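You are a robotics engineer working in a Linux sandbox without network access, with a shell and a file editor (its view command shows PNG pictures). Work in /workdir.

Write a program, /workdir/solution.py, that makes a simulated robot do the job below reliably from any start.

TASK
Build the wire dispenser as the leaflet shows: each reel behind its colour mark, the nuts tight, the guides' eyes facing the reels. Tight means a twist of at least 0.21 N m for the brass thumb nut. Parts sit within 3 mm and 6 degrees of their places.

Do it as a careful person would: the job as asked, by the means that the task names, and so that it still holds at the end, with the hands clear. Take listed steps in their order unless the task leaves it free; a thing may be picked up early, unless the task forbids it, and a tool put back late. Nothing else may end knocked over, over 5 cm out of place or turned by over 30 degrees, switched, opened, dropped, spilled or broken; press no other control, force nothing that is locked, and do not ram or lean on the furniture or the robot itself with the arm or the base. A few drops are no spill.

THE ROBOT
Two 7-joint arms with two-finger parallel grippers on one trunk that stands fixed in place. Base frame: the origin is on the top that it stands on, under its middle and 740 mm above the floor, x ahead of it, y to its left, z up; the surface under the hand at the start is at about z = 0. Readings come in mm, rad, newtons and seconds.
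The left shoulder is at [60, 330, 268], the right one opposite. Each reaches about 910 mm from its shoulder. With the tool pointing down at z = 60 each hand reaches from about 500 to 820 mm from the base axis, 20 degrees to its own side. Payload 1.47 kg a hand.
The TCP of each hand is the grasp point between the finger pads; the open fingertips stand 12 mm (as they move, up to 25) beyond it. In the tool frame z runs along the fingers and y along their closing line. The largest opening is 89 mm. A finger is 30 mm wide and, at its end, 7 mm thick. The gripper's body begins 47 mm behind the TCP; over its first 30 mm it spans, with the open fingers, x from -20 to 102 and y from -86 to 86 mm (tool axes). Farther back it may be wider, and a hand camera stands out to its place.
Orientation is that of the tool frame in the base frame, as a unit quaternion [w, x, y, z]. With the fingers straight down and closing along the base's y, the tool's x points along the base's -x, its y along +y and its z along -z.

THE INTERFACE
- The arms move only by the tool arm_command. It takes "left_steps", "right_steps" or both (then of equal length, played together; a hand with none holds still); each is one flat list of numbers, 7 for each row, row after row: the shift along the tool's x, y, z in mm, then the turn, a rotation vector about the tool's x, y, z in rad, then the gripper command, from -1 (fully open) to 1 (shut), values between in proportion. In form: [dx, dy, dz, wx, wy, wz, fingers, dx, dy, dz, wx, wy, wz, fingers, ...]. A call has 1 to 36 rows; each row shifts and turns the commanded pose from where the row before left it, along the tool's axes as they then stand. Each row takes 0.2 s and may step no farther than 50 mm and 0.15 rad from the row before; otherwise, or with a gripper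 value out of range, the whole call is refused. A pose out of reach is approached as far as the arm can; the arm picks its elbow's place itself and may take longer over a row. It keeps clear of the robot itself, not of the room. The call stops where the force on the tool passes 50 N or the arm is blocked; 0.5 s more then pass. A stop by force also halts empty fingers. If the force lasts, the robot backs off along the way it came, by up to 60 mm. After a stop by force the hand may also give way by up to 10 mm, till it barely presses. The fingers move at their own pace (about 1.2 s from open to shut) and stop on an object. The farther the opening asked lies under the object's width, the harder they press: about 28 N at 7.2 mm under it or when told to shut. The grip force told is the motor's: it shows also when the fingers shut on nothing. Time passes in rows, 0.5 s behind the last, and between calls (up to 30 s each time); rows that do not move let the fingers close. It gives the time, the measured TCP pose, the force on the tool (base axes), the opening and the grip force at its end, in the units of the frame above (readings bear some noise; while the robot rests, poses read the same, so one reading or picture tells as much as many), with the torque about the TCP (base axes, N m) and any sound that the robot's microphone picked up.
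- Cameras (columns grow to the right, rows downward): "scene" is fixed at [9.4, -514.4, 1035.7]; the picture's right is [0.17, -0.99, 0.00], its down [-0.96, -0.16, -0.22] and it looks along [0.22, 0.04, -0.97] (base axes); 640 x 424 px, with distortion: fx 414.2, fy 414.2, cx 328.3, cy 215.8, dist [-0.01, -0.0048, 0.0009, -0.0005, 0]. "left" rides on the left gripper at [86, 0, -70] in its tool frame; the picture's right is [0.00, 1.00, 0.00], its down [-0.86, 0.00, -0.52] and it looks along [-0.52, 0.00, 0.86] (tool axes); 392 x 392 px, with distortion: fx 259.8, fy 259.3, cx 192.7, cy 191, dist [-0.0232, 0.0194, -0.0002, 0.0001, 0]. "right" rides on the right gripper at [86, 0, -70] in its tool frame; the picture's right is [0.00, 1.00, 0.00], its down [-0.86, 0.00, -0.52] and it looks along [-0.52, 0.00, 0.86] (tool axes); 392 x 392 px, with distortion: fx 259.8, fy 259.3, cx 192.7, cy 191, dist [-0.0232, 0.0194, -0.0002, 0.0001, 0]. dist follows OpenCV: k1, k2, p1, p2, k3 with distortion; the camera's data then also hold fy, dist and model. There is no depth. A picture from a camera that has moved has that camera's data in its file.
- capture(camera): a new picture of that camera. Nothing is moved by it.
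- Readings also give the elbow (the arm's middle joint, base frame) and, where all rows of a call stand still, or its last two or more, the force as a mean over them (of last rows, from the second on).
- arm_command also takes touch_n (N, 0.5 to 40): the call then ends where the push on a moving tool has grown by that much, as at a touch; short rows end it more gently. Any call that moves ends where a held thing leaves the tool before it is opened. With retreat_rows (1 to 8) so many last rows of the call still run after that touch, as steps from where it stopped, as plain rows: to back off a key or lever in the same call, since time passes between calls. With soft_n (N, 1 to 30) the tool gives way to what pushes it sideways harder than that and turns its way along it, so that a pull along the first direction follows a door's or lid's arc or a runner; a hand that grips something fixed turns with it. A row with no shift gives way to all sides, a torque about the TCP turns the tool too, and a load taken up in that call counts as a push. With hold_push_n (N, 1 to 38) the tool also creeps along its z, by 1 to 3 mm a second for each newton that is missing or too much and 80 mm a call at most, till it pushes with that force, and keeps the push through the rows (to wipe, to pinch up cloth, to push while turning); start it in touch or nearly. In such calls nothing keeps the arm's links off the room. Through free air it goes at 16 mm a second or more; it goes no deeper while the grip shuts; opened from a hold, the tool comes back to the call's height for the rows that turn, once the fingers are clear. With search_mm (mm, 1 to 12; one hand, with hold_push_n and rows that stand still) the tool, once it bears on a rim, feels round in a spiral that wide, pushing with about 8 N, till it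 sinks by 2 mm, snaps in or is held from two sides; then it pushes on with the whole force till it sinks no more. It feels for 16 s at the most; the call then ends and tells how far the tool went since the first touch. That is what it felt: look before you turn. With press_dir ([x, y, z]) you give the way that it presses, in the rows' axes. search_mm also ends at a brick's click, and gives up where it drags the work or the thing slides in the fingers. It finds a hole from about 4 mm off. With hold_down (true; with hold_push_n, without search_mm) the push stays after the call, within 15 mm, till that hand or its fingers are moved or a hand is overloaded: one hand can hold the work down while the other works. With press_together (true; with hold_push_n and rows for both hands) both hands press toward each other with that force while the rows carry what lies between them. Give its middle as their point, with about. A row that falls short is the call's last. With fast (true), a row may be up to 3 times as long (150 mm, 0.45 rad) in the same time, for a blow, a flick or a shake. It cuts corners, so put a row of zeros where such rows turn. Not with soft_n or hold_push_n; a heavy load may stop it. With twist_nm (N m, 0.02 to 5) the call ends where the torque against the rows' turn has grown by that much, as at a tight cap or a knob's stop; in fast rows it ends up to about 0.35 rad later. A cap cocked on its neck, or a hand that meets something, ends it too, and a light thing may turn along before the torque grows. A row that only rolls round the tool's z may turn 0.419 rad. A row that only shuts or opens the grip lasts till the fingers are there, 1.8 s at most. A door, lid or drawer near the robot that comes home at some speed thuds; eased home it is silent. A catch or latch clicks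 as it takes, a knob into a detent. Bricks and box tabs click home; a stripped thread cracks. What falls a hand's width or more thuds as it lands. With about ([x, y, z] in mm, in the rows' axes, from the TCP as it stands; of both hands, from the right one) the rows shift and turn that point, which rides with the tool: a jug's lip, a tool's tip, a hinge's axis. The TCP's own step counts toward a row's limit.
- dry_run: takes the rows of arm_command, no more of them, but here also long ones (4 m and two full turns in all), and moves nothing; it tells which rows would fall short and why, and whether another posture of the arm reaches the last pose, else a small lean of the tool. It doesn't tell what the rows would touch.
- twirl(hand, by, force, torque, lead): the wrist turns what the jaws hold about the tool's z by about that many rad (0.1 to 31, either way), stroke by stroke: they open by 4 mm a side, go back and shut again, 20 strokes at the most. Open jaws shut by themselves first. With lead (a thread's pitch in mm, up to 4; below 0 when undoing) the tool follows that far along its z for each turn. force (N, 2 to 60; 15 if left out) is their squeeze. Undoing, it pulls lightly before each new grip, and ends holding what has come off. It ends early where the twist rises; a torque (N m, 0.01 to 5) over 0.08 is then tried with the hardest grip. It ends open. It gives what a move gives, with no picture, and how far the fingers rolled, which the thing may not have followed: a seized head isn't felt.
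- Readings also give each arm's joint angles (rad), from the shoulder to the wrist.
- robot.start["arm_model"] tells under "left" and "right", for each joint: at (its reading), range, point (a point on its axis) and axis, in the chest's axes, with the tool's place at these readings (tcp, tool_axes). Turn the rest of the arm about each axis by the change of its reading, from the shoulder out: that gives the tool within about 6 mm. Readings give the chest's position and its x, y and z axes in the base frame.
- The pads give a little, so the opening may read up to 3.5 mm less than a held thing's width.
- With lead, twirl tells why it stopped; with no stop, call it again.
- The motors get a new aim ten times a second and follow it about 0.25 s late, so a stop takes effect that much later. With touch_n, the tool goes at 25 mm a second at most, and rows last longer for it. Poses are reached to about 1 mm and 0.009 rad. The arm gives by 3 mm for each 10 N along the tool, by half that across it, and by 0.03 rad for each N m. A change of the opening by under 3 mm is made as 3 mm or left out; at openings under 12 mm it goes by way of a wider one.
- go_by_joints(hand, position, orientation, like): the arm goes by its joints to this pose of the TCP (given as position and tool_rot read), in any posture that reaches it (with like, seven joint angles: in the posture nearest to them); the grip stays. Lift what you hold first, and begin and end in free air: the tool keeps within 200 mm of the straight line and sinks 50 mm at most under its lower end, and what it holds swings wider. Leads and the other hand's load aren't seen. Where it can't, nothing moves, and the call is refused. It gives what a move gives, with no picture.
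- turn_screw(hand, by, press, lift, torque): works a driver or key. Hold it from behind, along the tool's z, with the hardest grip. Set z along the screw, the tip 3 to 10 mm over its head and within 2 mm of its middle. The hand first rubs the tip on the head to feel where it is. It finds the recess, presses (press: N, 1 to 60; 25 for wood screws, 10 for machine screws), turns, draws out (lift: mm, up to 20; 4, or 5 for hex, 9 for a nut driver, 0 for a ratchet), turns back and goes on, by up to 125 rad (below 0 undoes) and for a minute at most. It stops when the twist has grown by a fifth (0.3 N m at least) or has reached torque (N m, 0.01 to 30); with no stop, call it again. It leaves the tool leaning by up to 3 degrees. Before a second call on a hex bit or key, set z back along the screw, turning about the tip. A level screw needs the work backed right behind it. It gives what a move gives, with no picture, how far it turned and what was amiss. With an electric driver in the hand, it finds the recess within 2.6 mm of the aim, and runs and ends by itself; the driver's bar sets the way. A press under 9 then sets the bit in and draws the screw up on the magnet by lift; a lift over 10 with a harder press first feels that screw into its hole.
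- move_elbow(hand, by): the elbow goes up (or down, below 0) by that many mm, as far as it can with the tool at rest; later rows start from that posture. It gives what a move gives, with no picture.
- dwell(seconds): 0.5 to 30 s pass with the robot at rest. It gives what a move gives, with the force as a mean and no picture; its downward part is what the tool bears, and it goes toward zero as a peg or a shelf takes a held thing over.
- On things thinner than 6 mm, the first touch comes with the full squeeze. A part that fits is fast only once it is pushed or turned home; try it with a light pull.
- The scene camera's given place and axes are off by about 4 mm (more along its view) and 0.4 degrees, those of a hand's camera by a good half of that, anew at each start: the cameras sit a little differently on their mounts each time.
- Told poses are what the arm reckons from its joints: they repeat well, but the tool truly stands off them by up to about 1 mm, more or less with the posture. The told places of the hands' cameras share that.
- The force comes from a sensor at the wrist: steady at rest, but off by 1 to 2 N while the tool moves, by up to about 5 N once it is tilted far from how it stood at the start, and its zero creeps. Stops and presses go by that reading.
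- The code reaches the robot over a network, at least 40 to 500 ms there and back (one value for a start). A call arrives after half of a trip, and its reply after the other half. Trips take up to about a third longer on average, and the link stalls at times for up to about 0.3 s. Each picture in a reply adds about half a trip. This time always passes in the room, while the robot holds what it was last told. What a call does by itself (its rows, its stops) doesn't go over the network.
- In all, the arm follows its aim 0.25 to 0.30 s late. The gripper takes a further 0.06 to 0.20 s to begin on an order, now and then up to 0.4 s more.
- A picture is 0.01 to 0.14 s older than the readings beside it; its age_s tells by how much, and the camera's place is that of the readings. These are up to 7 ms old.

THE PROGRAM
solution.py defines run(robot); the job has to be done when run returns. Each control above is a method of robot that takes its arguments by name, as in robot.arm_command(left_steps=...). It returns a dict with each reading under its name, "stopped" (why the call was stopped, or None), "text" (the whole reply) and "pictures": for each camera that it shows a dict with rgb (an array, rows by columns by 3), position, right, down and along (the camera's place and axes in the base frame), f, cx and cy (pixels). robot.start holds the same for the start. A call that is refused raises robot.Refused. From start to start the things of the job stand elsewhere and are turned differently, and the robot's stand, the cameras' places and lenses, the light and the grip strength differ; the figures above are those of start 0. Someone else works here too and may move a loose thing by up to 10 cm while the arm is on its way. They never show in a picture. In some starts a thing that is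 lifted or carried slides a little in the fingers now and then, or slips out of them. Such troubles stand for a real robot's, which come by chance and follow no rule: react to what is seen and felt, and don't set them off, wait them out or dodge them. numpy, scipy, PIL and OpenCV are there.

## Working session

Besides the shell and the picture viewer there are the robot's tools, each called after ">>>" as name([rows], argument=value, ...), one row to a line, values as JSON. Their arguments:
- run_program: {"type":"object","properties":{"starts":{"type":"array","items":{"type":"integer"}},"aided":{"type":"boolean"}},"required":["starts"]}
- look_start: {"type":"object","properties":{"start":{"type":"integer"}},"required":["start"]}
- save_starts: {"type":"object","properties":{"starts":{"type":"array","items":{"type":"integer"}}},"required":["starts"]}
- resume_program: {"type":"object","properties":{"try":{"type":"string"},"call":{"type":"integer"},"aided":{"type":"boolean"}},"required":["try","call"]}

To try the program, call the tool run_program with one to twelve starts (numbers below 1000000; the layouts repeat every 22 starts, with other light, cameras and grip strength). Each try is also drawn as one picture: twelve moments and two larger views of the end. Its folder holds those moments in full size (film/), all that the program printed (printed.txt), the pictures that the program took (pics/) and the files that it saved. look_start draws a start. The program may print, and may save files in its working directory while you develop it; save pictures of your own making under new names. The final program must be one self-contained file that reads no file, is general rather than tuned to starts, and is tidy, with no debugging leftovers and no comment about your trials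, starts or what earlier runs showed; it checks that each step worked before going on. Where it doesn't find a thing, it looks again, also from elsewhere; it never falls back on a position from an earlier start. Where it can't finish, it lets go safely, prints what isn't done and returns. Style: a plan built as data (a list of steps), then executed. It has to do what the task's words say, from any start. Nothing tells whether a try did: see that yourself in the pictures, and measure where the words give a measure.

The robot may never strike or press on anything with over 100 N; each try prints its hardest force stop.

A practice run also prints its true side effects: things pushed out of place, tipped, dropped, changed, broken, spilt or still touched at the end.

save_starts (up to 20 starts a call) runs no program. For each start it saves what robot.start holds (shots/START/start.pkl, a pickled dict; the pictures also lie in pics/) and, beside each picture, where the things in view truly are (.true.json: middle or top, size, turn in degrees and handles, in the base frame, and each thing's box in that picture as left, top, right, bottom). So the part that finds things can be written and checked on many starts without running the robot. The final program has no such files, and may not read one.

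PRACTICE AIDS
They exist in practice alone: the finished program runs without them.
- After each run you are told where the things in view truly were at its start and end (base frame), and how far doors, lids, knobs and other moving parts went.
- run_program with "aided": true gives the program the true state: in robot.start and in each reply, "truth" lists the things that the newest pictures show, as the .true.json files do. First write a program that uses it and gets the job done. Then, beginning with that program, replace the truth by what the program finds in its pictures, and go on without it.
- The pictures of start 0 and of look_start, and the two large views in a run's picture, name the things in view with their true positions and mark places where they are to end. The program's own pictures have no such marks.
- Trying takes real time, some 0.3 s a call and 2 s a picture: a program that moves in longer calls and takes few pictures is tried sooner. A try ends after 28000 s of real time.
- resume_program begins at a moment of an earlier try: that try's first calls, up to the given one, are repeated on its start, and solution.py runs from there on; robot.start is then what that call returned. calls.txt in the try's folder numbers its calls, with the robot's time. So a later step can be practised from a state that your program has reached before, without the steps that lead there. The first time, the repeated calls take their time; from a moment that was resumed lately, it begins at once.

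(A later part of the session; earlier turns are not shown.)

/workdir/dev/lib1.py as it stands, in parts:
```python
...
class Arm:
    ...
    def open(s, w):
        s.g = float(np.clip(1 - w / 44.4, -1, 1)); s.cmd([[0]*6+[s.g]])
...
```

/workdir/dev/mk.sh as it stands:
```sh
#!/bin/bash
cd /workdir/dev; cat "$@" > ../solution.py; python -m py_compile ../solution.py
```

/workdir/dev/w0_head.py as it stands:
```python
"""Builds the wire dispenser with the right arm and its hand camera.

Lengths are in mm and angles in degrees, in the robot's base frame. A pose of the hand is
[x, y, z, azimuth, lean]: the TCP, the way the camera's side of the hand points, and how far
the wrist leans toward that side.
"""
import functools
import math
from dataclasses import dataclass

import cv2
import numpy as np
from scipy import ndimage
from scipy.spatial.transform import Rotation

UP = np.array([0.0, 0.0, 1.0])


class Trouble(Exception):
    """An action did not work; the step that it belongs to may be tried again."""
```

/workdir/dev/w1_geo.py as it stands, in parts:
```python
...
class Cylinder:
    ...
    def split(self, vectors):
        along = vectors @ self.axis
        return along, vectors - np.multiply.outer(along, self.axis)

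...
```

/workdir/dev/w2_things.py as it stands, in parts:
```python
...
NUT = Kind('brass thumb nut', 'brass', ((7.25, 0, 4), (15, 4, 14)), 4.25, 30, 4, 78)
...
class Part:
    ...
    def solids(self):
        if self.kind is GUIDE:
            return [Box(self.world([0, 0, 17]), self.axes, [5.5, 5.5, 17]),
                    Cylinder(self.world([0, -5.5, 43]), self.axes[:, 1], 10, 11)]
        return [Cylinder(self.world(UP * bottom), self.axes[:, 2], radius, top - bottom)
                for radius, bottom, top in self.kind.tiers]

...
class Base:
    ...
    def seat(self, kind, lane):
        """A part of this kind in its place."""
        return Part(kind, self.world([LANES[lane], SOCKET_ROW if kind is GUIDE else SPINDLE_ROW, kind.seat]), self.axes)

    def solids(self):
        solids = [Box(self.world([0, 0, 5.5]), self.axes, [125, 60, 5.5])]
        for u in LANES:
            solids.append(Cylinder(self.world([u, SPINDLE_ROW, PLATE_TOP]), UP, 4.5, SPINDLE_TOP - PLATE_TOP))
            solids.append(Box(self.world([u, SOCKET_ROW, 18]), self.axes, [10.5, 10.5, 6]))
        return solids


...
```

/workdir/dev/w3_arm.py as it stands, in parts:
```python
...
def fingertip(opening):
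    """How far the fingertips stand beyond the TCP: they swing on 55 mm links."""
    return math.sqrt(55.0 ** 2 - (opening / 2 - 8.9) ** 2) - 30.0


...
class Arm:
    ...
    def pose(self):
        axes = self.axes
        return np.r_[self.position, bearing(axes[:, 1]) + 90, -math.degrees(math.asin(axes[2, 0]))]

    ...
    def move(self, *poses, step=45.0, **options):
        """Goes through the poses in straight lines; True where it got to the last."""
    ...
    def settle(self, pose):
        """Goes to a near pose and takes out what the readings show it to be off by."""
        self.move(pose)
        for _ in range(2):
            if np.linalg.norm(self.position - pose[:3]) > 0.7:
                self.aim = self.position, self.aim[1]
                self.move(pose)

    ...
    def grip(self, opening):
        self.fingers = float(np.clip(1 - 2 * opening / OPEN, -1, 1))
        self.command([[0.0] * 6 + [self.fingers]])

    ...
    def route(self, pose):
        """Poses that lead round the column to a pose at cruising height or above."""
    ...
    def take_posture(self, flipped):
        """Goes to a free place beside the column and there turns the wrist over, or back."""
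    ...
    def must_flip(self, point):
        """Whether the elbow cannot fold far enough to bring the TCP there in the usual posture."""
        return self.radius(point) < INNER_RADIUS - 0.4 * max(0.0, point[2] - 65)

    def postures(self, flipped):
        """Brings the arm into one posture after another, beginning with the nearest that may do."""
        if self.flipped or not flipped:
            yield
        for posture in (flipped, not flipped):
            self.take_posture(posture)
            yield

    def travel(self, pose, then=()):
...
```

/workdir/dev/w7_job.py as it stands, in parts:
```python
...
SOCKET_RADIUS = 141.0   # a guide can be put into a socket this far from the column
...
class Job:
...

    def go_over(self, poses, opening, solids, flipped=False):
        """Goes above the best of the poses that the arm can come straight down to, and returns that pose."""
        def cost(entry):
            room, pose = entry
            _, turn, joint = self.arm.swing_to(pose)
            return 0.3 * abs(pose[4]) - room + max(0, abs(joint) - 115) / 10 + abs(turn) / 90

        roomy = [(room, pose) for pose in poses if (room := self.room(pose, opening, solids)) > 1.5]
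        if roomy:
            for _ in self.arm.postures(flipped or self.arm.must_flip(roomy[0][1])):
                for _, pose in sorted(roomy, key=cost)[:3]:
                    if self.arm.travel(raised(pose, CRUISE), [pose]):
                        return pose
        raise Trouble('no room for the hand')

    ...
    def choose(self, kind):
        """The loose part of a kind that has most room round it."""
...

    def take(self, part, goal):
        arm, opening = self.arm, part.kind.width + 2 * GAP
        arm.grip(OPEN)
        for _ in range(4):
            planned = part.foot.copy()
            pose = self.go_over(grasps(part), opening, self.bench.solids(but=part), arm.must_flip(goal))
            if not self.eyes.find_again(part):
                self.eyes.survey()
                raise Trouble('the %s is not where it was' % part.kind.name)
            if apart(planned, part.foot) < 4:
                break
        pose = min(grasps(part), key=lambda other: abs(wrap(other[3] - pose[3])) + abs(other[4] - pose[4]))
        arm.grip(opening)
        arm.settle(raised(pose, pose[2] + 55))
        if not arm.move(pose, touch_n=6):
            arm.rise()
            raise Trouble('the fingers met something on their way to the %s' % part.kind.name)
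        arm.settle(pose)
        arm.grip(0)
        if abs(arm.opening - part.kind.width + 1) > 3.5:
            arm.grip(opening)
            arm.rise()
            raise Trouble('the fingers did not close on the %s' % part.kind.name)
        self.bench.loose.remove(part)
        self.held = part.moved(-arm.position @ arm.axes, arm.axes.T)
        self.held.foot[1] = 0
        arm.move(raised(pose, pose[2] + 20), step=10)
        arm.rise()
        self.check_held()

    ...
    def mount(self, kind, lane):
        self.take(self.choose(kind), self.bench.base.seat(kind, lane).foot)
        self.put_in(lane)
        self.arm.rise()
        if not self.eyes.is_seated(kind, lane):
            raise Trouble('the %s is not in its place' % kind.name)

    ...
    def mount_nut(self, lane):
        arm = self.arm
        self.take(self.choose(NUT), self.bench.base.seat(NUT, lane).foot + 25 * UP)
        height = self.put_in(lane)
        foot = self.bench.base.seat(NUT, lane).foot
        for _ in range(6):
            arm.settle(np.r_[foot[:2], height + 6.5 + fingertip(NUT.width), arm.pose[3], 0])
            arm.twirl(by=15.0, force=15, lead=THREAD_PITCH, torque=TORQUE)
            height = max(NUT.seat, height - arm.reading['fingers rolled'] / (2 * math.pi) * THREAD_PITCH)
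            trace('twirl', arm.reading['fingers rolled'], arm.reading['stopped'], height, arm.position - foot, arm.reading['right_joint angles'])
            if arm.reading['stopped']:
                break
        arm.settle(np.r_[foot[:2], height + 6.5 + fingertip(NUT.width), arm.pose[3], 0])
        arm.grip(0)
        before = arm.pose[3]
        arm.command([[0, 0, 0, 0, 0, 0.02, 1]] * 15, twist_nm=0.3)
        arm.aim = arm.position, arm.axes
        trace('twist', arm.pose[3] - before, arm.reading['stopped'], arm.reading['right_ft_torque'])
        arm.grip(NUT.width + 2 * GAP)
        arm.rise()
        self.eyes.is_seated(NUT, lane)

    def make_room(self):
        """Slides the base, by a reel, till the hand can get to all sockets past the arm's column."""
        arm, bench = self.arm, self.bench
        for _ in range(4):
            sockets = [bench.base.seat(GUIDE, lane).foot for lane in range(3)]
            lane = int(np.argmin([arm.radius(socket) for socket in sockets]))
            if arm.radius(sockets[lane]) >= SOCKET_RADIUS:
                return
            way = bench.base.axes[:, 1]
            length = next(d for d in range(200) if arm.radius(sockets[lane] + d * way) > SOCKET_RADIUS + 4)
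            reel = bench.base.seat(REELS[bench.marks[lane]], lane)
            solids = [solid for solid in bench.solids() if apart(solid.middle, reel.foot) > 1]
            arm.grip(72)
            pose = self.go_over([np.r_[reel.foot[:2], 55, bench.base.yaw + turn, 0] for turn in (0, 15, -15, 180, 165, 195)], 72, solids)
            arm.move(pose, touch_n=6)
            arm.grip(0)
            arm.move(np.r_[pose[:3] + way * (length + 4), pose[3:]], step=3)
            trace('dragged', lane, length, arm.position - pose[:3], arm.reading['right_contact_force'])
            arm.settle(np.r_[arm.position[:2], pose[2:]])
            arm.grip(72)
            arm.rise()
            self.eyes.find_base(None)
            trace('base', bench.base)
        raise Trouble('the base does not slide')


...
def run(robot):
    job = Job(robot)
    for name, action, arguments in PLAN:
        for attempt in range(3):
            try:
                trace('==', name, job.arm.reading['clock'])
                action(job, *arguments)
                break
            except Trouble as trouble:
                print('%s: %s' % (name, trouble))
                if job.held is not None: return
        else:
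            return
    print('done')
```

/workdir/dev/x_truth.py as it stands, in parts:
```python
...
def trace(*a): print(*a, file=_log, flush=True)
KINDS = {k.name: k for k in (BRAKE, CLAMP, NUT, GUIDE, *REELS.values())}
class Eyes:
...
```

View /workdir/runs/017_start0/film.png

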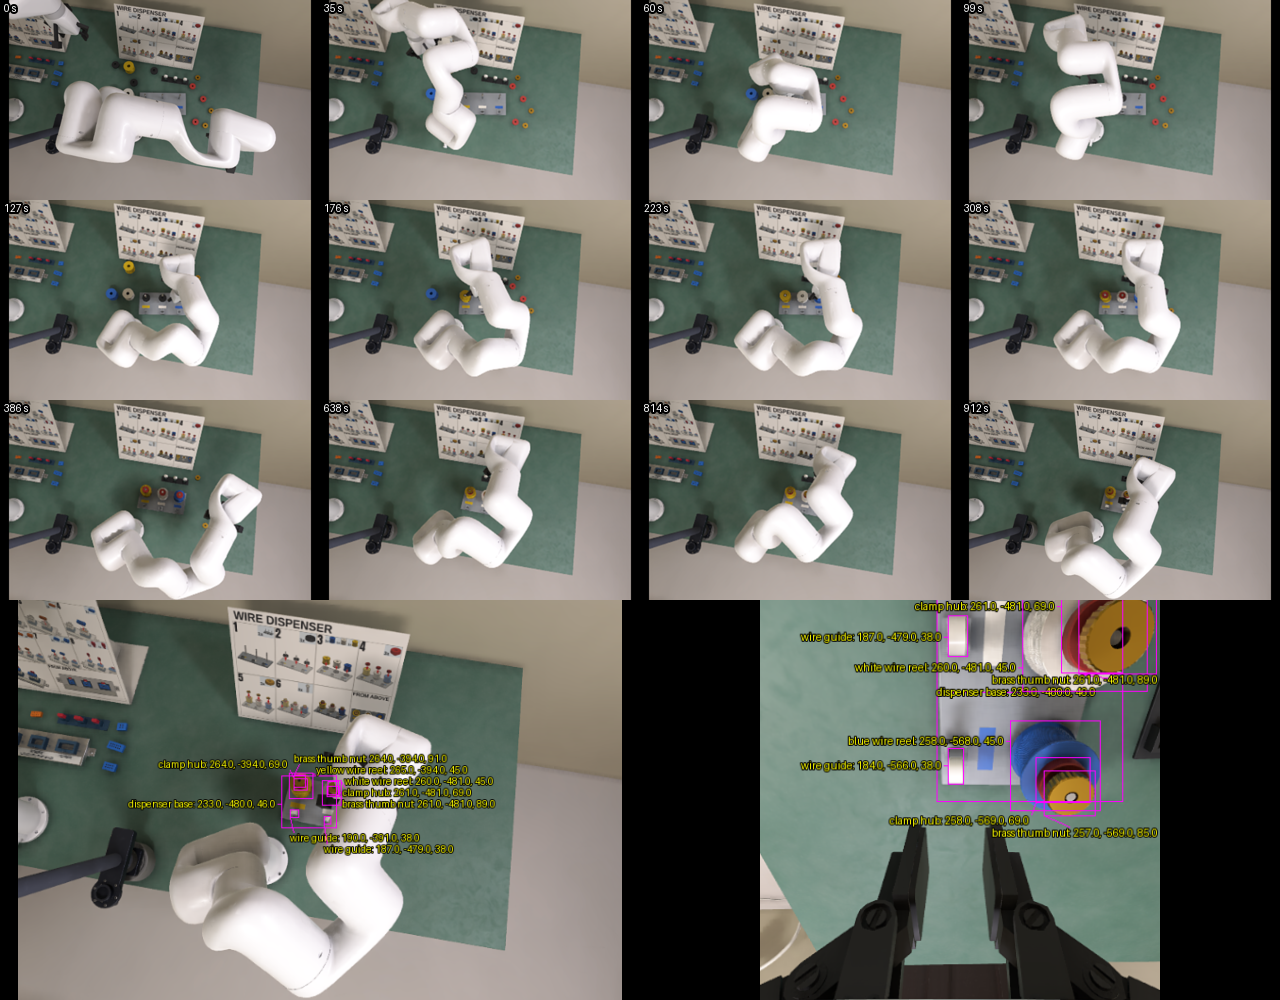

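```bash
cd /workdir
python - <<'E'
s=open('dev/w3_arm.py').read()
s=s.replace('''        """Brings the arm into one posture after another, beginning with the nearest that may do."""
        if self.flipped or not flipped:
            yield
        for posture in (flipped, not flipped):
            self.take_posture(posture)
            yield
''','''        """Brings the arm into one posture after another, the one asked for first; None asks for neither."""
        if flipped in (None, self.flipped):
            yield
        for posture in (bool(flipped), not flipped):
            self.take_posture(posture)
            yield
''')
open('dev/w3_arm.py','w').write(s)
s=open('dev/w7_job.py').read()
s=s.replace("def go_over(self, poses, opening, solids, flipped=False):","def go_over(self, poses, opening, solids, flipped=None):")
s=s.replace("self.arm.postures(flipped or self.arm.must_flip(roomy[0][1]))","self.arm.postures(self.arm.must_flip(roomy[0][1]) or flipped)")
s=s.replace("def take(self, part, goal):","def take(self, part, flipped):")
s=s.replace("self.bench.solids(but=part), arm.must_flip(goal))","self.bench.solids(but=part), flipped)")
s=s.replace("self.take(self.choose(kind), self.bench.base.seat(kind, lane).foot)","self.take(self.choose(kind), self.arm.must_flip(self.bench.base.seat(kind, lane).foot) or None)")
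s=s.replace("self.take(self.choose(NUT), self.bench.base.seat(NUT, lane).foot + 25 * UP)","self.take(self.choose(NUT), False)")
s=s.replace("""        arm.settle(np.r_[foot[:2], height + 6.5 + fingertip(NUT.width), arm.pose[3], 0])
        arm.grip(0)
""","""        pose = np.r_[foot[:2], height + 6.5 + fingertip(NUT.width), arm.pose[3], 0]
        pose[3] += math.degrees(arm.reading['right_joint angles'][6])
        arm.move(*arm.route(pose))
        arm.settle(pose)
        arm.grip(0)
""")
s=s.replace("trace('twist', arm.pose[3] - before,","trace('twist', arm.pose[3] - before, arm.reading['right_joint angles'],")
s=s.replace("way * (length + 4), pose[3:]], step=3)","way * (length + 8), pose[3:]], step=3)").replace("> SOCKET_RADIUS + 4)","> SOCKET_RADIUS + 5)")
s=s.replace("""                if job.held is not None: return
        else:
            return
""","""                trace('TROUBLE', trouble)
                if job.held is not None: return
""")
s=s.replace("job = Job(robot)","job = Job(Spy(robot))")
open('dev/w7_job.py','w').write(s)
s=open('dev/x_truth.py').read()
s=s.replace("KINDS = {k.name",'''class Spy:
    def __init__(s, robot): s.robot, s.start, s.Refused, s.n = robot, robot.start, robot.Refused, 0
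    def __getattr__(s, name):
        def call(**k):
            s.n += 1
            r = getattr(s.robot, name)(**k)
            odd = [l for l in r['text'].split('\\n') if not l.startswith(('left', 'right_', 'chest', 'clock', 'truth', 'right joints', 'fingers rolled', 'strokes', 'the right tool went', 'every row'))]
            if odd and name != 'capture': trace('   call', s.n, name, ' | '.join(odd)[:170])
            return r
        return call
KINDS = {k.name''')
open('dev/x_truth.py','w').write(s)
E
dev/mk.sh w0_head.py w1_geo.py w2_things.py w3_arm.py x_truth.py w7_job.py
```

```text
(no output)
```

>>> run_program(starts=[1,2,3,5,6,7,8,9,10,20], aided=true)

```text
start 1: the program ran to its end; ended at 1141 s after 540 calls; force stops 0; side effects: none; picture: runs/018_start1/film.png
truly, at the start (base frame, mm): dispenser base middle [223.0, -469.0, 46.0], turned -84.0 degrees; brake hub middle [348.0, -382.0, 9.0], turned -178.0 degrees; yellow wire reel middle [302.0, -281.0, 23.0], turned 179.0 degrees; clamp hub middle [218.0, -632.0, 9.0], turned -180.0 degrees; wire guide middle [368.0, -458.0, 30.0], turned -90.0 degrees; brake hub middle [398.0, -275.0, 9.0], turned 147.0 degrees; white wire reel middle [186.0, -274.0, 23.0], turned 164.0 degrees; clamp hub middle [271.0, -639.0, 9.0], turned -179.0 degrees; wire guide middle [368.0, -510.0, 30.0], turned -90.0 degrees; brake hub middle [332.0, -172.0, 9.0], turned -157.0 degrees; blue wire reel middle [148.0, -150.0, 23.0], turned 148.0 degrees; clamp hub middle [345.0, -611.0, 9.0], turned -169.0 degrees; wire guide middle [368.0, -562.0, 30.0], turned -90.0 degrees; brass thumb nut middle [182.0, -688.0, 7.0], turned 172.0 degrees; brass thumb nut middle [214.0, -737.0, 7.0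], turned 179.0 degrees; brass thumb nut middle [380.0, -687.0, 7.0], turned 164.0 degrees
truly, at the end (base frame, mm): dispenser base middle [242.0, -463.0, 46.0], turned -93.0 degrees; brake hub middle [265.0, -552.0, 21.0], turned 176.0 degrees; yellow wire reel middle [276.0, -377.0, 45.0], turned -174.0 degrees; clamp hub middle [275.0, -377.0, 69.0], turned -175.0 degrees; wire guide middle [200.0, -373.0, 38.0], turned -93.0 degrees; brake hub middle [275.0, -377.0, 21.0], turned 144.0 degrees; white wire reel middle [269.0, -465.0, 45.0], turned 162.0 degrees; clamp hub middle [270.0, -465.0, 69.0], turned 178.0 degrees; wire guide middle [196.0, -461.0, 38.0], turned -93.0 degrees; brake hub middle [269.0, -464.0, 21.0], turned -153.0 degrees; blue wire reel middle [265.0, -552.0, 45.0], turned 144.0 degrees; clamp hub middle [265.0, -552.0, 69.0], turned -172.0 degrees; wire guide middle [191.0, -549.0, 38.0], turned -93.0 degrees; brass thumb nut middle [270.0, -465.0, 85.0], turned 146.0 degrees; brass thumb nut middle [266.0, -553.0, 85.0], turned 167.0 degrees; brass thumb nut middle [274.0, -377.0, 85.0], turned 144.0 degrees
reel 2: the fingers did not close on the white wire reel
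reel 2: the white wire reel is not where it was
done

start 2: the program ran to its end; ended at 1315 s after 515 calls; force stops 0; side effects: none; picture: runs/018_start2/film.png
truly, at the start (base frame, mm): dispenser base middle [262.0, -466.0, 46.0], turned -85.0 degrees; brake hub middle [418.0, -421.0, 9.0], turned -175.0 degrees; yellow wire reel middle [314.0, -252.0, 23.0], turned -176.0 degrees; clamp hub middle [191.0, -669.0, 9.0], turned 167.0 degrees; wire guide middle [368.0, -458.0, 30.0], turned -90.0 degrees; brake hub middle [410.0, -285.0, 9.0], turned -147.0 degrees; white wire reel middle [204.0, -266.0, 23.0], turned -163.0 degrees; clamp hub middle [249.0, -637.0, 9.0], turned 170.0 degrees; wire guide middle [368.0, -510.0, 30.0], turned -90.0 degrees; brake hub middle [335.0, -139.0, 9.0], turned 166.0 degrees; clamp hub middle [326.0, -634.0, 9.0], turned 175.0 degrees; wire guide middle [368.0, -562.0, 30.0], turned -90.0 degrees; brass thumb nut middle [222.0, -729.0, 7.0], turned 157.0 degrees; brass thumb nut middle [287.0, -699.0, 7.0], turned -179.0 degrees; brass thumb nut middle [425.0, -574.0, 7.0], turned 177.0 degrees; leaflet middle [586.0, -408.0, 133.0], turned -81.0 degrees
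truly, at the end (base frame, mm): dispenser base middle [262.0, -466.0, 46.0], turned -85.0 degrees; yellow wire reel middle [282.0, -376.0, 45.0], turned -171.0 degrees; wire guide middle [209.0, -383.0, 38.0], turned -85.0 degrees; brake hub middle [282.0, -376.0, 21.0], turned -171.0 degrees; white wire reel middle [290.0, -464.0, 45.0], turned -156.0 degrees; clamp hub middle [298.0, -551.0, 69.0], turned 176.0 degrees; wire guide middle [216.0, -470.0, 38.0], turned -85.0 degrees; brake hub middle [290.0, -464.0, 21.0], turned 169.0 degrees; blue wire reel middle [298.0, -551.0, 45.0], turned 82.0 degrees; clamp hub middle [290.0, -463.0, 69.0], turned -178.0 degrees; wire guide middle [224.0, -558.0, 38.0], turned -85.0 degrees; brass thumb nut middle [290.0, -464.0, 85.0], turned 162.0 degrees; brass thumb nut middle [298.0, -551.0, 85.0], turned 154.0 degrees; small latch lock middle [360.0, 210.0, 19.0], turned -90.0 degrees; leaflet middle [529.0, 350.0, 133.0], turned -90.0 degrees; small retainer middle [360.0, 140.0, 7.0], turned -82.0 degrees
reel 2: the fingers met something on their way to the white wire reel
reel 2: the white wire reel is not where it was
done

start 3: the program ran to its end; ended at 1178 s after 505 calls; force stops 0; side effects: none; picture: runs/018_start3/film.png
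truly, at the start (base frame, mm): dispenser base middle [219.0, -444.0, 46.0], turned -88.0 degrees; brake hub middle [353.0, -396.0, 9.0], turned -155.0 degrees; yellow wire reel middle [303.0, -242.0, 23.0], turned 177.0 degrees; clamp hub middle [173.0, -622.0, 9.0], turned -162.0 degrees; wire guide middle [368.0, -458.0, 30.0], turned -90.0 degrees; brake hub middle [339.0, -310.0, 9.0], turned 178.0 degrees; white wire reel middle [167.0, -262.0, 23.0], turned -175.0 degrees; clamp hub middle [241.0, -664.0, 9.0], turned 151.0 degrees; wire guide middle [368.0, -510.0, 30.0], turned -90.0 degrees; brake hub middle [299.0, -167.0, 9.0], turned 175.0 degrees; blue wire reel middle [183.0, -149.0, 23.0], turned -176.0 degrees; clamp hub middle [306.0, -642.0, 9.0], turned 168.0 degrees; wire guide middle [368.0, -562.0, 30.0], turned -90.0 degrees; brass thumb nut middle [157.0, -697.0, 7.0], turned 162.0 degrees; brass thumb nut middle [258.0, -725.0, 7.0], turned 174.0 degrees; brass thumb nut middle [424.0, -652.0, 7.0], turned 156.0 degrees
truly, at the end (base frame, mm): dispenser base middle [239.0, -438.0, 46.0], turned -98.0 degrees; yellow wire reel middle [280.0, -355.0, 45.0], turned 179.0 degrees; clamp hub middle [266.0, -442.0, 69.0], turned -167.0 degrees; wire guide middle [205.0, -345.0, 38.0], turned -98.0 degrees; brake hub middle [279.0, -355.0, 21.0], turned 179.0 degrees; white wire reel middle [266.0, -442.0, 45.0], turned 133.0 degrees; clamp hub middle [254.0, -529.0, 69.0], turned 142.0 degrees; wire guide middle [194.0, -432.0, 38.0], turned -98.0 degrees; brake hub middle [266.0, -442.0, 21.0], turned 169.0 degrees; blue wire reel middle [254.0, -529.0, 45.0], turned 130.0 degrees; wire guide middle [181.0, -519.0, 38.0], turned -98.0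 degrees; brass thumb nut middle [267.0, -442.0, 85.0], turned 142.0 degrees; brass thumb nut middle [255.0, -529.0, 85.0], turned 139.0 degrees; small latch lock middle [360.0, 210.0, 19.0], turned -90.0 degrees; leaflet middle [529.0, 350.0, 133.0], turned -90.0 degrees; small retainer middle [360.0, 140.0, 7.0], turned -82.0 degrees
done

start 5: the program ran to its end; ended at 1121 s after 464 calls; force stops 0; side effects: none; picture: runs/018_start5/film.png
truly, at the start (base frame, mm): dispenser base middle [223.0, -453.0, 46.0], turned -89.0 degrees; brake hub middle [330.0, -390.0, 9.0], turned -163.0 degrees; yellow wire reel middle [305.0, -272.0, 23.0], turned 170.0 degrees; clamp hub middle [88.0, -569.0, 9.0], turned 161.0 degrees; wire guide middle [368.0, -458.0, 30.0], turned -90.0 degrees; brake hub middle [371.0, -312.0, 9.0], turned -180.0 degrees; white wire reel middle [225.0, -257.0, 23.0], turned -178.0 degrees; clamp hub middle [212.0, -621.0, 9.0], turned -171.0 degrees; wire guide middle [368.0, -510.0, 30.0], turned -90.0 degrees; brake hub middle [308.0, -141.0, 9.0], turned 154.0 degrees; clamp hub middle [393.0, -656.0, 9.0], turned -172.0 degrees; wire guide middle [368.0, -562.0, 30.0], turned -90.0 degrees; brass thumb nut middle [131.0, -661.0, 7.0], turned 159.0 degrees; brass thumb nut middle [223.0, -701.0, 7.0], turned -167.0 degrees; brass thumb nut middle [382.0, -719.0, 7.0], turned -163.0 degrees; small retainer middle [360.0, 140.0, 7.0], turned -82.0 degrees
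truly, at the end (base frame, mm): dispenser base middle [239.0, -449.0, 46.0], turned -97.0 degrees; yellow wire reel middle [279.0, -365.0, 45.0], turned 166.0 degrees; clamp hub middle [278.0, -365.0, 69.0], turned 165.0 degrees; wire guide middle [205.0, -356.0, 38.0], turned -97.0 degrees; brake hub middle [266.0, -453.0, 21.0], turned -172.0 degrees; white wire reel middle [266.0, -453.0, 45.0], turned 176.0 degrees; clamp hub middle [256.0, -540.0, 69.0], turned -177.0 degrees; wire guide middle [194.0, -443.0, 38.0], turned -97.0 degrees; brake hub middle [278.0, -365.0, 21.0], turned 148.0 degrees; blue wire reel middle [256.0, -540.0, 45.0], turned 123.0 degrees; clamp hub middle [266.0, -453.0, 69.0], turned -178.0 degrees; wire guide middle [183.0, -531.0, 38.0], turned -97.0 degrees; brass thumb nut middle [278.0, -365.0, 85.0], turned 172.0 degrees; brass thumb nut middle [267.0, -453.0, 85.0], turned 163.0 degrees; brass thumb nut middle [256.0, -540.0, 85.0], turned -175.0 degrees; leaflet middle [518.0, -399.0, 133.0], turned -92.0 degrees
done

start 6: the program ran to its end; ended at 249 s after 201 calls; force stops 0; side effects: none; picture: runs/018_start6/film.png
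truly, at the start (base frame, mm): dispenser base middle [207.0, -457.0, 46.0], turned -98.0 degrees; brake hub middle [334.0, -381.0, 9.0], turned 162.0 degrees; yellow wire reel middle [299.0, -250.0, 23.0], turned -175.0 degrees; clamp hub middle [216.0, -626.0, 9.0], turned -173.0 degrees; wire guide middle [368.0, -458.0, 30.0], turned -90.0 degrees; brake hub middle [408.0, -357.0, 9.0], turned 175.0 degrees; white wire reel middle [184.0, -276.0, 23.0], turned -170.0 degrees; clamp hub middle [323.0, -578.0, 9.0], turned -159.0 degrees; wire guide middle [368.0, -510.0, 30.0], turned -90.0 degrees; brake hub middle [221.0, -152.0, 9.0], turned -155.0 degrees; blue wire reel middle [126.0, -167.0, 23.0], turned -177.0 degrees; clamp hub middle [337.0, -674.0, 9.0], turned -160.0 degrees; wire guide middle [368.0, -562.0, 30.0], turned -90.0 degrees; brass thumb nut middle [195.0, -690.0, 7.0], turned 149.0 degrees; brass thumb nut middle [258.0, -725.0, 7.0], turned -179.0 degrees; brass thumb nut middle [422.0, -617.0, 7.0], turned -152.0 degrees
truly, at the end (base frame, mm): dispenser base middle [207.0, -457.0, 46.0], turned -98.0 degrees; brake hub middle [222.0, -548.0, 21.0], turned 169.0 degrees; yellow wire reel middle [247.0, -373.0, 45.0], turned -168.0 degrees; clamp hub middle [216.0, -626.0, 9.0], turned -173.0 degrees; wire guide middle [368.0, -458.0, 30.0], turned -90.0 degrees; brake hub middle [234.0, -461.0, 21.0], turned -176.0 degrees; white wire reel middle [234.0, -461.0, 45.0], turned 122.0 degrees; clamp hub middle [323.0, -578.0, 9.0], turned -159.0 degrees; brake hub middle [247.0, -373.0, 21.0], turned -147.0 degrees; blue wire reel middle [288.0, -223.0, 23.0], turned 172.0 degrees; clamp hub middle [337.0, -674.0, 9.0], turned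 -160.0 degrees; wire guide middle [368.0, -562.0, 30.0], turned -90.0 degrees; brass thumb nut middle [195.0, -690.0, 7.0], turned 149.0 degrees; brass thumb nut middle [258.0, -725.0, 7.0], turned -179.0 degrees; brass thumb nut middle [422.0, -617.0, 7.0], turned -152.0 degrees; leaflet middle [568.0, -436.0, 133.0], turned -93.0 degrees
reel 3: the fingers did not close on the blue wire reel
reel 3: the blue wire reel is not where it was
reel 3: the arm was stopped on its way

start 7: the program ran to its end; ended at 1041 s after 488 calls; force stops 0; side effects: none; picture: runs/018_start7/film.png
truly, at the start (base frame, mm): dispenser base middle [208.0, -446.0, 46.0], turned -84.0 degrees; brake hub middle [340.0, -410.0, 9.0], turned -180.0 degrees; yellow wire reel middle [388.0, -247.0, 23.0], turned -178.0 degrees; clamp hub middle [95.0, -616.0, 9.0], turned 162.0 degrees; wire guide middle [368.0, -458.0, 30.0], turned -90.0 degrees; brake hub middle [350.0, -321.0, 9.0], turned -170.0 degrees; white wire reel middle [238.0, -267.0, 23.0], turned -173.0 degrees; clamp hub middle [278.0, -622.0, 9.0], turned -178.0 degrees; wire guide middle [368.0, -510.0, 30.0], turned -90.0 degrees; brake hub middle [318.0, -132.0, 9.0], turned 168.0 degrees; blue wire reel middle [187.0, -186.0, 23.0], turned 179.0 degrees; clamp hub middle [286.0, -691.0, 9.0], turned 175.0 degrees; wire guide middle [368.0, -562.0, 30.0], turned -90.0 degrees; brass thumb nut middle [199.0, -689.0, 7.0], turned -171.0 degrees; brass thumb nut middle [227.0, -738.0, 7.0], turned 178.0 degrees; brass thumb nut middle [350.0, -705.0, 7.0], turned 175.0 degrees
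truly, at the end (base frame, mm): dispenser base middle [236.0, -435.0, 46.0], turned -98.0 degrees; yellow wire reel middle [276.0, -351.0, 45.0], turned -172.0 degrees; clamp hub middle [276.0, -351.0, 69.0], turned 172.0 degrees; wire guide middle [202.0, -342.0, 38.0], turned -98.0 degrees; white wire reel middle [262.0, -439.0, 45.0], turned 179.0 degrees; clamp hub middle [263.0, -439.0, 69.0], turned 175.0 degrees; wire guide middle [190.0, -429.0, 38.0], turned -98.0 degrees; brake hub middle [276.0, -351.0, 21.0], turned 171.0 degrees; blue wire reel middle [251.0, -525.0, 45.0], turned 156.0 degrees; clamp hub middle [251.0, -526.0, 69.0], turned 167.0 degrees; wire guide middle [179.0, -516.0, 38.0], turned -98.0 degrees; brass thumb nut middle [263.0, -439.0, 85.0], turned 173.0 degrees; brass thumb nut middle [252.0, -526.0, 85.0], turned 157.0 degrees; brass thumb nut middle [275.0, -352.0, 85.0], turned 174.0 degrees; small latch lock middle [360.0, 210.0, 19.0], turned -90.0 degrees; leaflet middle [529.0, 350.0, 133.0], turned -90.0 degrees
done

start 8: the program ran to its end; ended at 1108 s after 494 calls; force stops 0; side effects: none; picture: runs/018_start8/film.png
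truly, at the start (base frame, mm): dispenser base middle [221.0, -446.0, 46.0], turned -77.0 degrees; brake hub middle [415.0, -512.0, 9.0], turned 174.0 degrees; yellow wire reel middle [377.0, -254.0, 23.0], turned 177.0 degrees; clamp hub middle [82.0, -519.0, 9.0], turned -148.0 degrees; wire guide middle [368.0, -458.0, 30.0], turned -90.0 degrees; brake hub middle [395.0, -406.0, 9.0], turned 172.0 degrees; white wire reel middle [258.0, -259.0, 23.0], turned -173.0 degrees; clamp hub middle [187.0, -620.0, 9.0], turned -156.0 degrees; wire guide middle [368.0, -510.0, 30.0], turned -90.0 degrees; brake hub middle [231.0, -144.0, 9.0], turned 156.0 degrees; blue wire reel middle [157.0, -249.0, 23.0], turned 164.0 degrees; clamp hub middle [308.0, -629.0, 9.0], turned -151.0 degrees; wire guide middle [368.0, -562.0, 30.0], turned -90.0 degrees; brass thumb nut middle [114.0, -633.0, 7.0], turned 174.0 degrees; brass thumb nut middle [241.0, -688.0, 7.0], turned 159.0 degrees; brass thumb nut middle [299.0, -698.0, 7.0], turned 152.0 degrees
truly, at the end (base frame, mm): dispenser base middle [249.0, -433.0, 46.0], turned -92.0 degrees; yellow wire reel middle [281.0, -346.0, 45.0], turned 168.0 degrees; wire guide middle [205.0, -344.0, 38.0], turned -92.0 degrees; white wire reel middle [276.0, -434.0, 45.0], turned 172.0 degrees; clamp hub middle [274.0, -522.0, 69.0], turned -168.0 degrees; wire guide middle [203.0, -432.0, 38.0], turned -92.0 degrees; blue wire reel middle [274.0, -522.0, 45.0], turned 102.0 degrees; clamp hub middle [277.0, -434.0, 69.0], turned -166.0 degrees; wire guide middle [200.0, -519.0, 38.0], turned -92.0 degrees; brass thumb nut middle [277.0, -434.0, 85.0], turned 135.0 degrees; brass thumb nut middle [274.0, -522.0, 85.0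], turned 130.0 degrees; leaflet middle [529.0, 350.0, 133.0], turned -90.0 degrees; small retainer middle [360.0, 140.0, 7.0], turned -82.0 degrees; medium retainer middle [240.0, 140.0, 7.0], turned -94.0 degrees; leaflet middle [552.0, -339.0, 133.0], turned -90.0 degrees
done

start 9: the program ran to its end; ended at 199 s after 149 calls; force stops 0; side effects: none; picture: runs/018_start9/film.png
truly, at the start (base frame, mm): dispenser base middle [206.0, -455.0, 46.0], turned -92.0 degrees; brake hub middle [320.0, -465.0, 9.0], turned -176.0 degrees; yellow wire reel middle [352.0, -241.0, 23.0], turned 177.0 degrees; clamp hub middle [195.0, -665.0, 9.0], turned -171.0 degrees; wire guide middle [368.0, -458.0, 30.0], turned -90.0 degrees; brake hub middle [352.0, -346.0, 9.0], turned 154.0 degrees; white wire reel middle [235.0, -261.0, 23.0], turned -173.0 degrees; clamp hub middle [284.0, -653.0, 9.0], turned 170.0 degrees; wire guide middle [368.0, -510.0, 30.0], turned -90.0 degrees; brake hub middle [255.0, -123.0, 9.0], turned 175.0 degrees; blue wire reel middle [127.0, -167.0, 23.0], turned -153.0 degrees; clamp hub middle [307.0, -594.0, 9.0], turned -164.0 degrees; wire guide middle [368.0, -562.0, 30.0], turned -90.0 degrees; brass thumb nut middle [204.0, -741.0, 7.0], turned -165.0 degrees; brass thumb nut middle [257.0, -738.0, 7.0], turned 173.0 degrees; brass thumb nut middle [407.0, -666.0, 7.0], turned 144.0 degrees
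truly, at the end (base frame, mm): dispenser base middle [206.0, -455.0, 46.0], turned -92.0 degrees; yellow wire reel middle [315.0, -196.0, 23.0], turned 179.0 degrees; clamp hub middle [195.0, -665.0, 9.0], turned -171.0 degrees; brake hub middle [237.0, -368.0, 21.0], turned 150.0 degrees; white wire reel middle [235.0, -261.0, 23.0], turned -173.0 degrees; wire guide middle [368.0, -510.0, 30.0], turned -90.0 degrees; brake hub middle [234.0, -456.0, 21.0], turned 175.0 degrees; blue wire reel middle [127.0, -167.0, 23.0], turned -153.0 degrees; brass thumb nut middle [204.0, -741.0, 7.0], turned -165.0 degrees; brass thumb nut middle [257.0, -738.0, 7.0], turned 173.0 degrees; leaflet middle [537.0, -371.0, 133.0], turned -93.0 degrees; small latch lock middle [360.0, 210.0, 19.0], turned -90.0 degrees; leaflet middle [529.0, 350.0, 133.0], turned -90.0 degrees; small retainer middle [360.0, 140.0, 7.0], turned -82.0 degrees; large retainer middle [300.0, 140.0, 7.0], turned -99.0 degrees; medium retainer middle [240.0, 140.0, 7.0], turned -94.0 degrees
reel 1: the fingers did not close on the yellow wire reel
reel 1: the yellow wire reel is not where it was
reel 1: the arm was stopped on its way

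start 10: the program ran to its end; ended at 1175 s after 470 calls; force stops 0; side effects: none; picture: runs/018_start10/film.png
truly, at the start (base frame, mm): dispenser base middle [239.0, -453.0, 46.0], turned -98.0 degrees; brake hub middle [358.0, -381.0, 9.0], turned 157.0 degrees; yellow wire reel middle [309.0, -272.0, 23.0], turned 173.0 degrees; clamp hub middle [210.0, -632.0, 9.0], turned -167.0 degrees; wire guide middle [368.0, -458.0, 30.0], turned -90.0 degrees; brake hub middle [371.0, -312.0, 9.0], turned -180.0 degrees; white wire reel middle [171.0, -266.0, 23.0], turned 157.0 degrees; clamp hub middle [270.0, -634.0, 9.0], turned 174.0 degrees; wire guide middle [368.0, -510.0, 30.0], turned -90.0 degrees; brake hub middle [297.0, -136.0, 9.0], turned -153.0 degrees; blue wire reel middle [158.0, -143.0, 23.0], turned 175.0 degrees; clamp hub middle [405.0, -639.0, 9.0], turned 160.0 degrees; wire guide middle [368.0, -562.0, 30.0], turned -90.0 degrees; brass thumb nut middle [141.0, -670.0, 7.0], turned 178.0 degrees; brass thumb nut middle [261.0, -689.0, 7.0], turned -160.0 degrees; brass thumb nut middle [316.0, -700.0, 7.0], turned 165.0 degrees
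truly, at the end (base frame, mm): dispenser base middle [239.0, -453.0, 46.0], turned -98.0 degrees; brake hub middle [267.0, -457.0, 21.0], turned 163.0 degrees; yellow wire reel middle [279.0, -370.0, 45.0], turned 180.0 degrees; clamp hub middle [266.0, -457.0, 69.0], turned -160.0 degrees; wire guide middle [205.0, -359.0, 38.0], turned -98.0 degrees; brake hub middle [254.0, -544.0, 21.0], turned -173.0 degrees; white wire reel middle [266.0, -457.0, 45.0], turned 89.0 degrees; clamp hub middle [254.0, -544.0, 69.0], turned -179.0 degrees; wire guide middle [193.0, -447.0, 38.0], turned -98.0 degrees; brake hub middle [279.0, -370.0, 21.0], turned -132.0 degrees; blue wire reel middle [254.0, -543.0, 45.0], turned 167.0 degrees; clamp hub middle [279.0, -369.0, 69.0], turned 168.0 degrees; wire guide middle [181.0, -534.0, 38.0], turned -98.0 degrees; brass thumb nut middle [278.0, -370.0, 85.0], turned -169.0 degrees; brass thumb nut middle [266.0, -457.0, 85.0], turned 180.0 degrees; brass thumb nut middle [255.0, -544.0, 85.0], turned 147.0 degrees
done

start 20: the program ran to its end; ended at 1111 s after 519 calls; force stops 0; side effects: none; picture: runs/018_start20/film.png
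truly, at the start (base frame, mm): dispenser base middle [215.0, -371.0, 46.0], turned -93.0 degrees; brake hub middle [336.0, -279.0, 9.0], turned -169.0 degrees; yellow wire reel middle [309.0, -186.0, 23.0], turned 171.0 degrees; clamp hub middle [210.0, -538.0, 9.0], turned -172.0 degrees; wire guide middle [368.0, -358.0, 30.0], turned -90.0 degrees; brake hub middle [382.0, -171.0, 9.0], turned -178.0 degrees; white wire reel middle [141.0, -193.0, 23.0], turned 176.0 degrees; clamp hub middle [325.0, -449.0, 9.0], turned 166.0 degrees; wire guide middle [368.0, -410.0, 30.0], turned -90.0 degrees; brake hub middle [315.0, -82.0, 9.0], turned -167.0 degrees; blue wire reel middle [211.0, -32.0, 23.0], turned 149.0 degrees; clamp hub middle [324.0, -538.0, 9.0], turned -179.0 degrees; wire guide middle [368.0, -462.0, 30.0], turned -90.0 degrees; brass thumb nut middle [154.0, -557.0, 7.0], turned 154.0 degrees; brass thumb nut middle [249.0, -626.0, 7.0], turned 171.0 degrees; brass thumb nut middle [415.0, -577.0, 7.0], turned 146.0 degrees
truly, at the end (base frame, mm): dispenser base middle [243.0, -371.0, 46.0], turned -96.0 degrees; brake hub middle [271.0, -374.0, 21.0], turned -173.0 degrees; yellow wire reel middle [279.0, -286.0, 45.0], turned 164.0 degrees; clamp hub middle [271.0, -374.0, 69.0], turned -171.0 degrees; wire guide middle [206.0, -278.0, 38.0], turned -96.0 degrees; brake hub middle [261.0, -461.0, 21.0], turned 174.0 degrees; white wire reel middle [272.0, -373.0, 45.0], turned -170.0 degrees; clamp hub middle [261.0, -461.0, 69.0], turned 111.0 degrees; wire guide middle [197.0, -366.0, 38.0], turned -96.0 degrees; brake hub middle [279.0, -286.0, 21.0], turned 177.0 degrees; blue wire reel middle [261.0, -461.0, 45.0], turned 141.0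 degrees; clamp hub middle [279.0, -286.0, 69.0], turned 175.0 degrees; wire guide middle [188.0, -454.0, 38.0], turned -96.0 degrees; brass thumb nut middle [280.0, -286.0, 85.0], turned -173.0 degrees; brass thumb nut middle [271.0, -374.0, 85.0], turned 139.0 degrees; brass thumb nut middle [262.0, -461.0, 85.0], turned 111.0 degrees
reel 1: the yellow wire reel is not where it was
done
```

```bash
cd /workdir; ls; ls dev runs; wc -l dev/*.py
```

```text
__pycache__
dev
pics
runs
shots
solution.py
start0
tmp
dev:
cam.py
e1.py
e10.py
e11.py
e2.py
e3.py
e4.py
e5.py
e6.py
e7.py
e8.py
e9.py
lib0.py
lib1.py
mk.sh
off.py
show.py
v_cam.py
v_edge.py
v_head.py
v_kin.py
w0_head.py
w1_geo.py
w2_things.py
w3_arm.py
w7_job.py
x_truth.py

runs:
003_start2
004_start0
005_start0
006_start0
007_start0
008_start2
008_start20
008_start8
009_start0
009_start1
009_start10
009_start13
009_start17
009_start21
009_start3
009_start4
009_start5
009_start6
009_start7
009_start9
010_start0
011_start0
012_start0
013_start0
014_start0
015_start0
016_start0
016_start4
017_start0
017_start4
018_start1
018_start10
018_start2
018_start20
018_start3
018_start5
018_start6
018_start7
018_start8
018_start9
   38 dev/cam.py
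   21 dev/e1.py
   18 dev/e10.py
   25 dev/e11.py
   23 dev/e2.py
   27 dev/e3.py
   34 dev/e4.py
   15 dev/e5.py
   20 dev/e6.py
    6 dev/e7.py
    9 dev/e8.py
   20 dev/e9.py
   50 dev/lib0.py
   54 dev/lib1.py
   24 dev/off.py
   17 dev/show.py
  122 dev/v_cam.py
   70 dev/v_edge.py
    8 dev/v_head.py
   35 dev/v_kin.py
   20 dev/w0_head.py
  105 dev/w1_geo.py
   94 dev/w2_things.py
  224 dev/w3_arm.py
  234 dev/w7_job.py
   64 dev/x_truth.py
 1377 total
```

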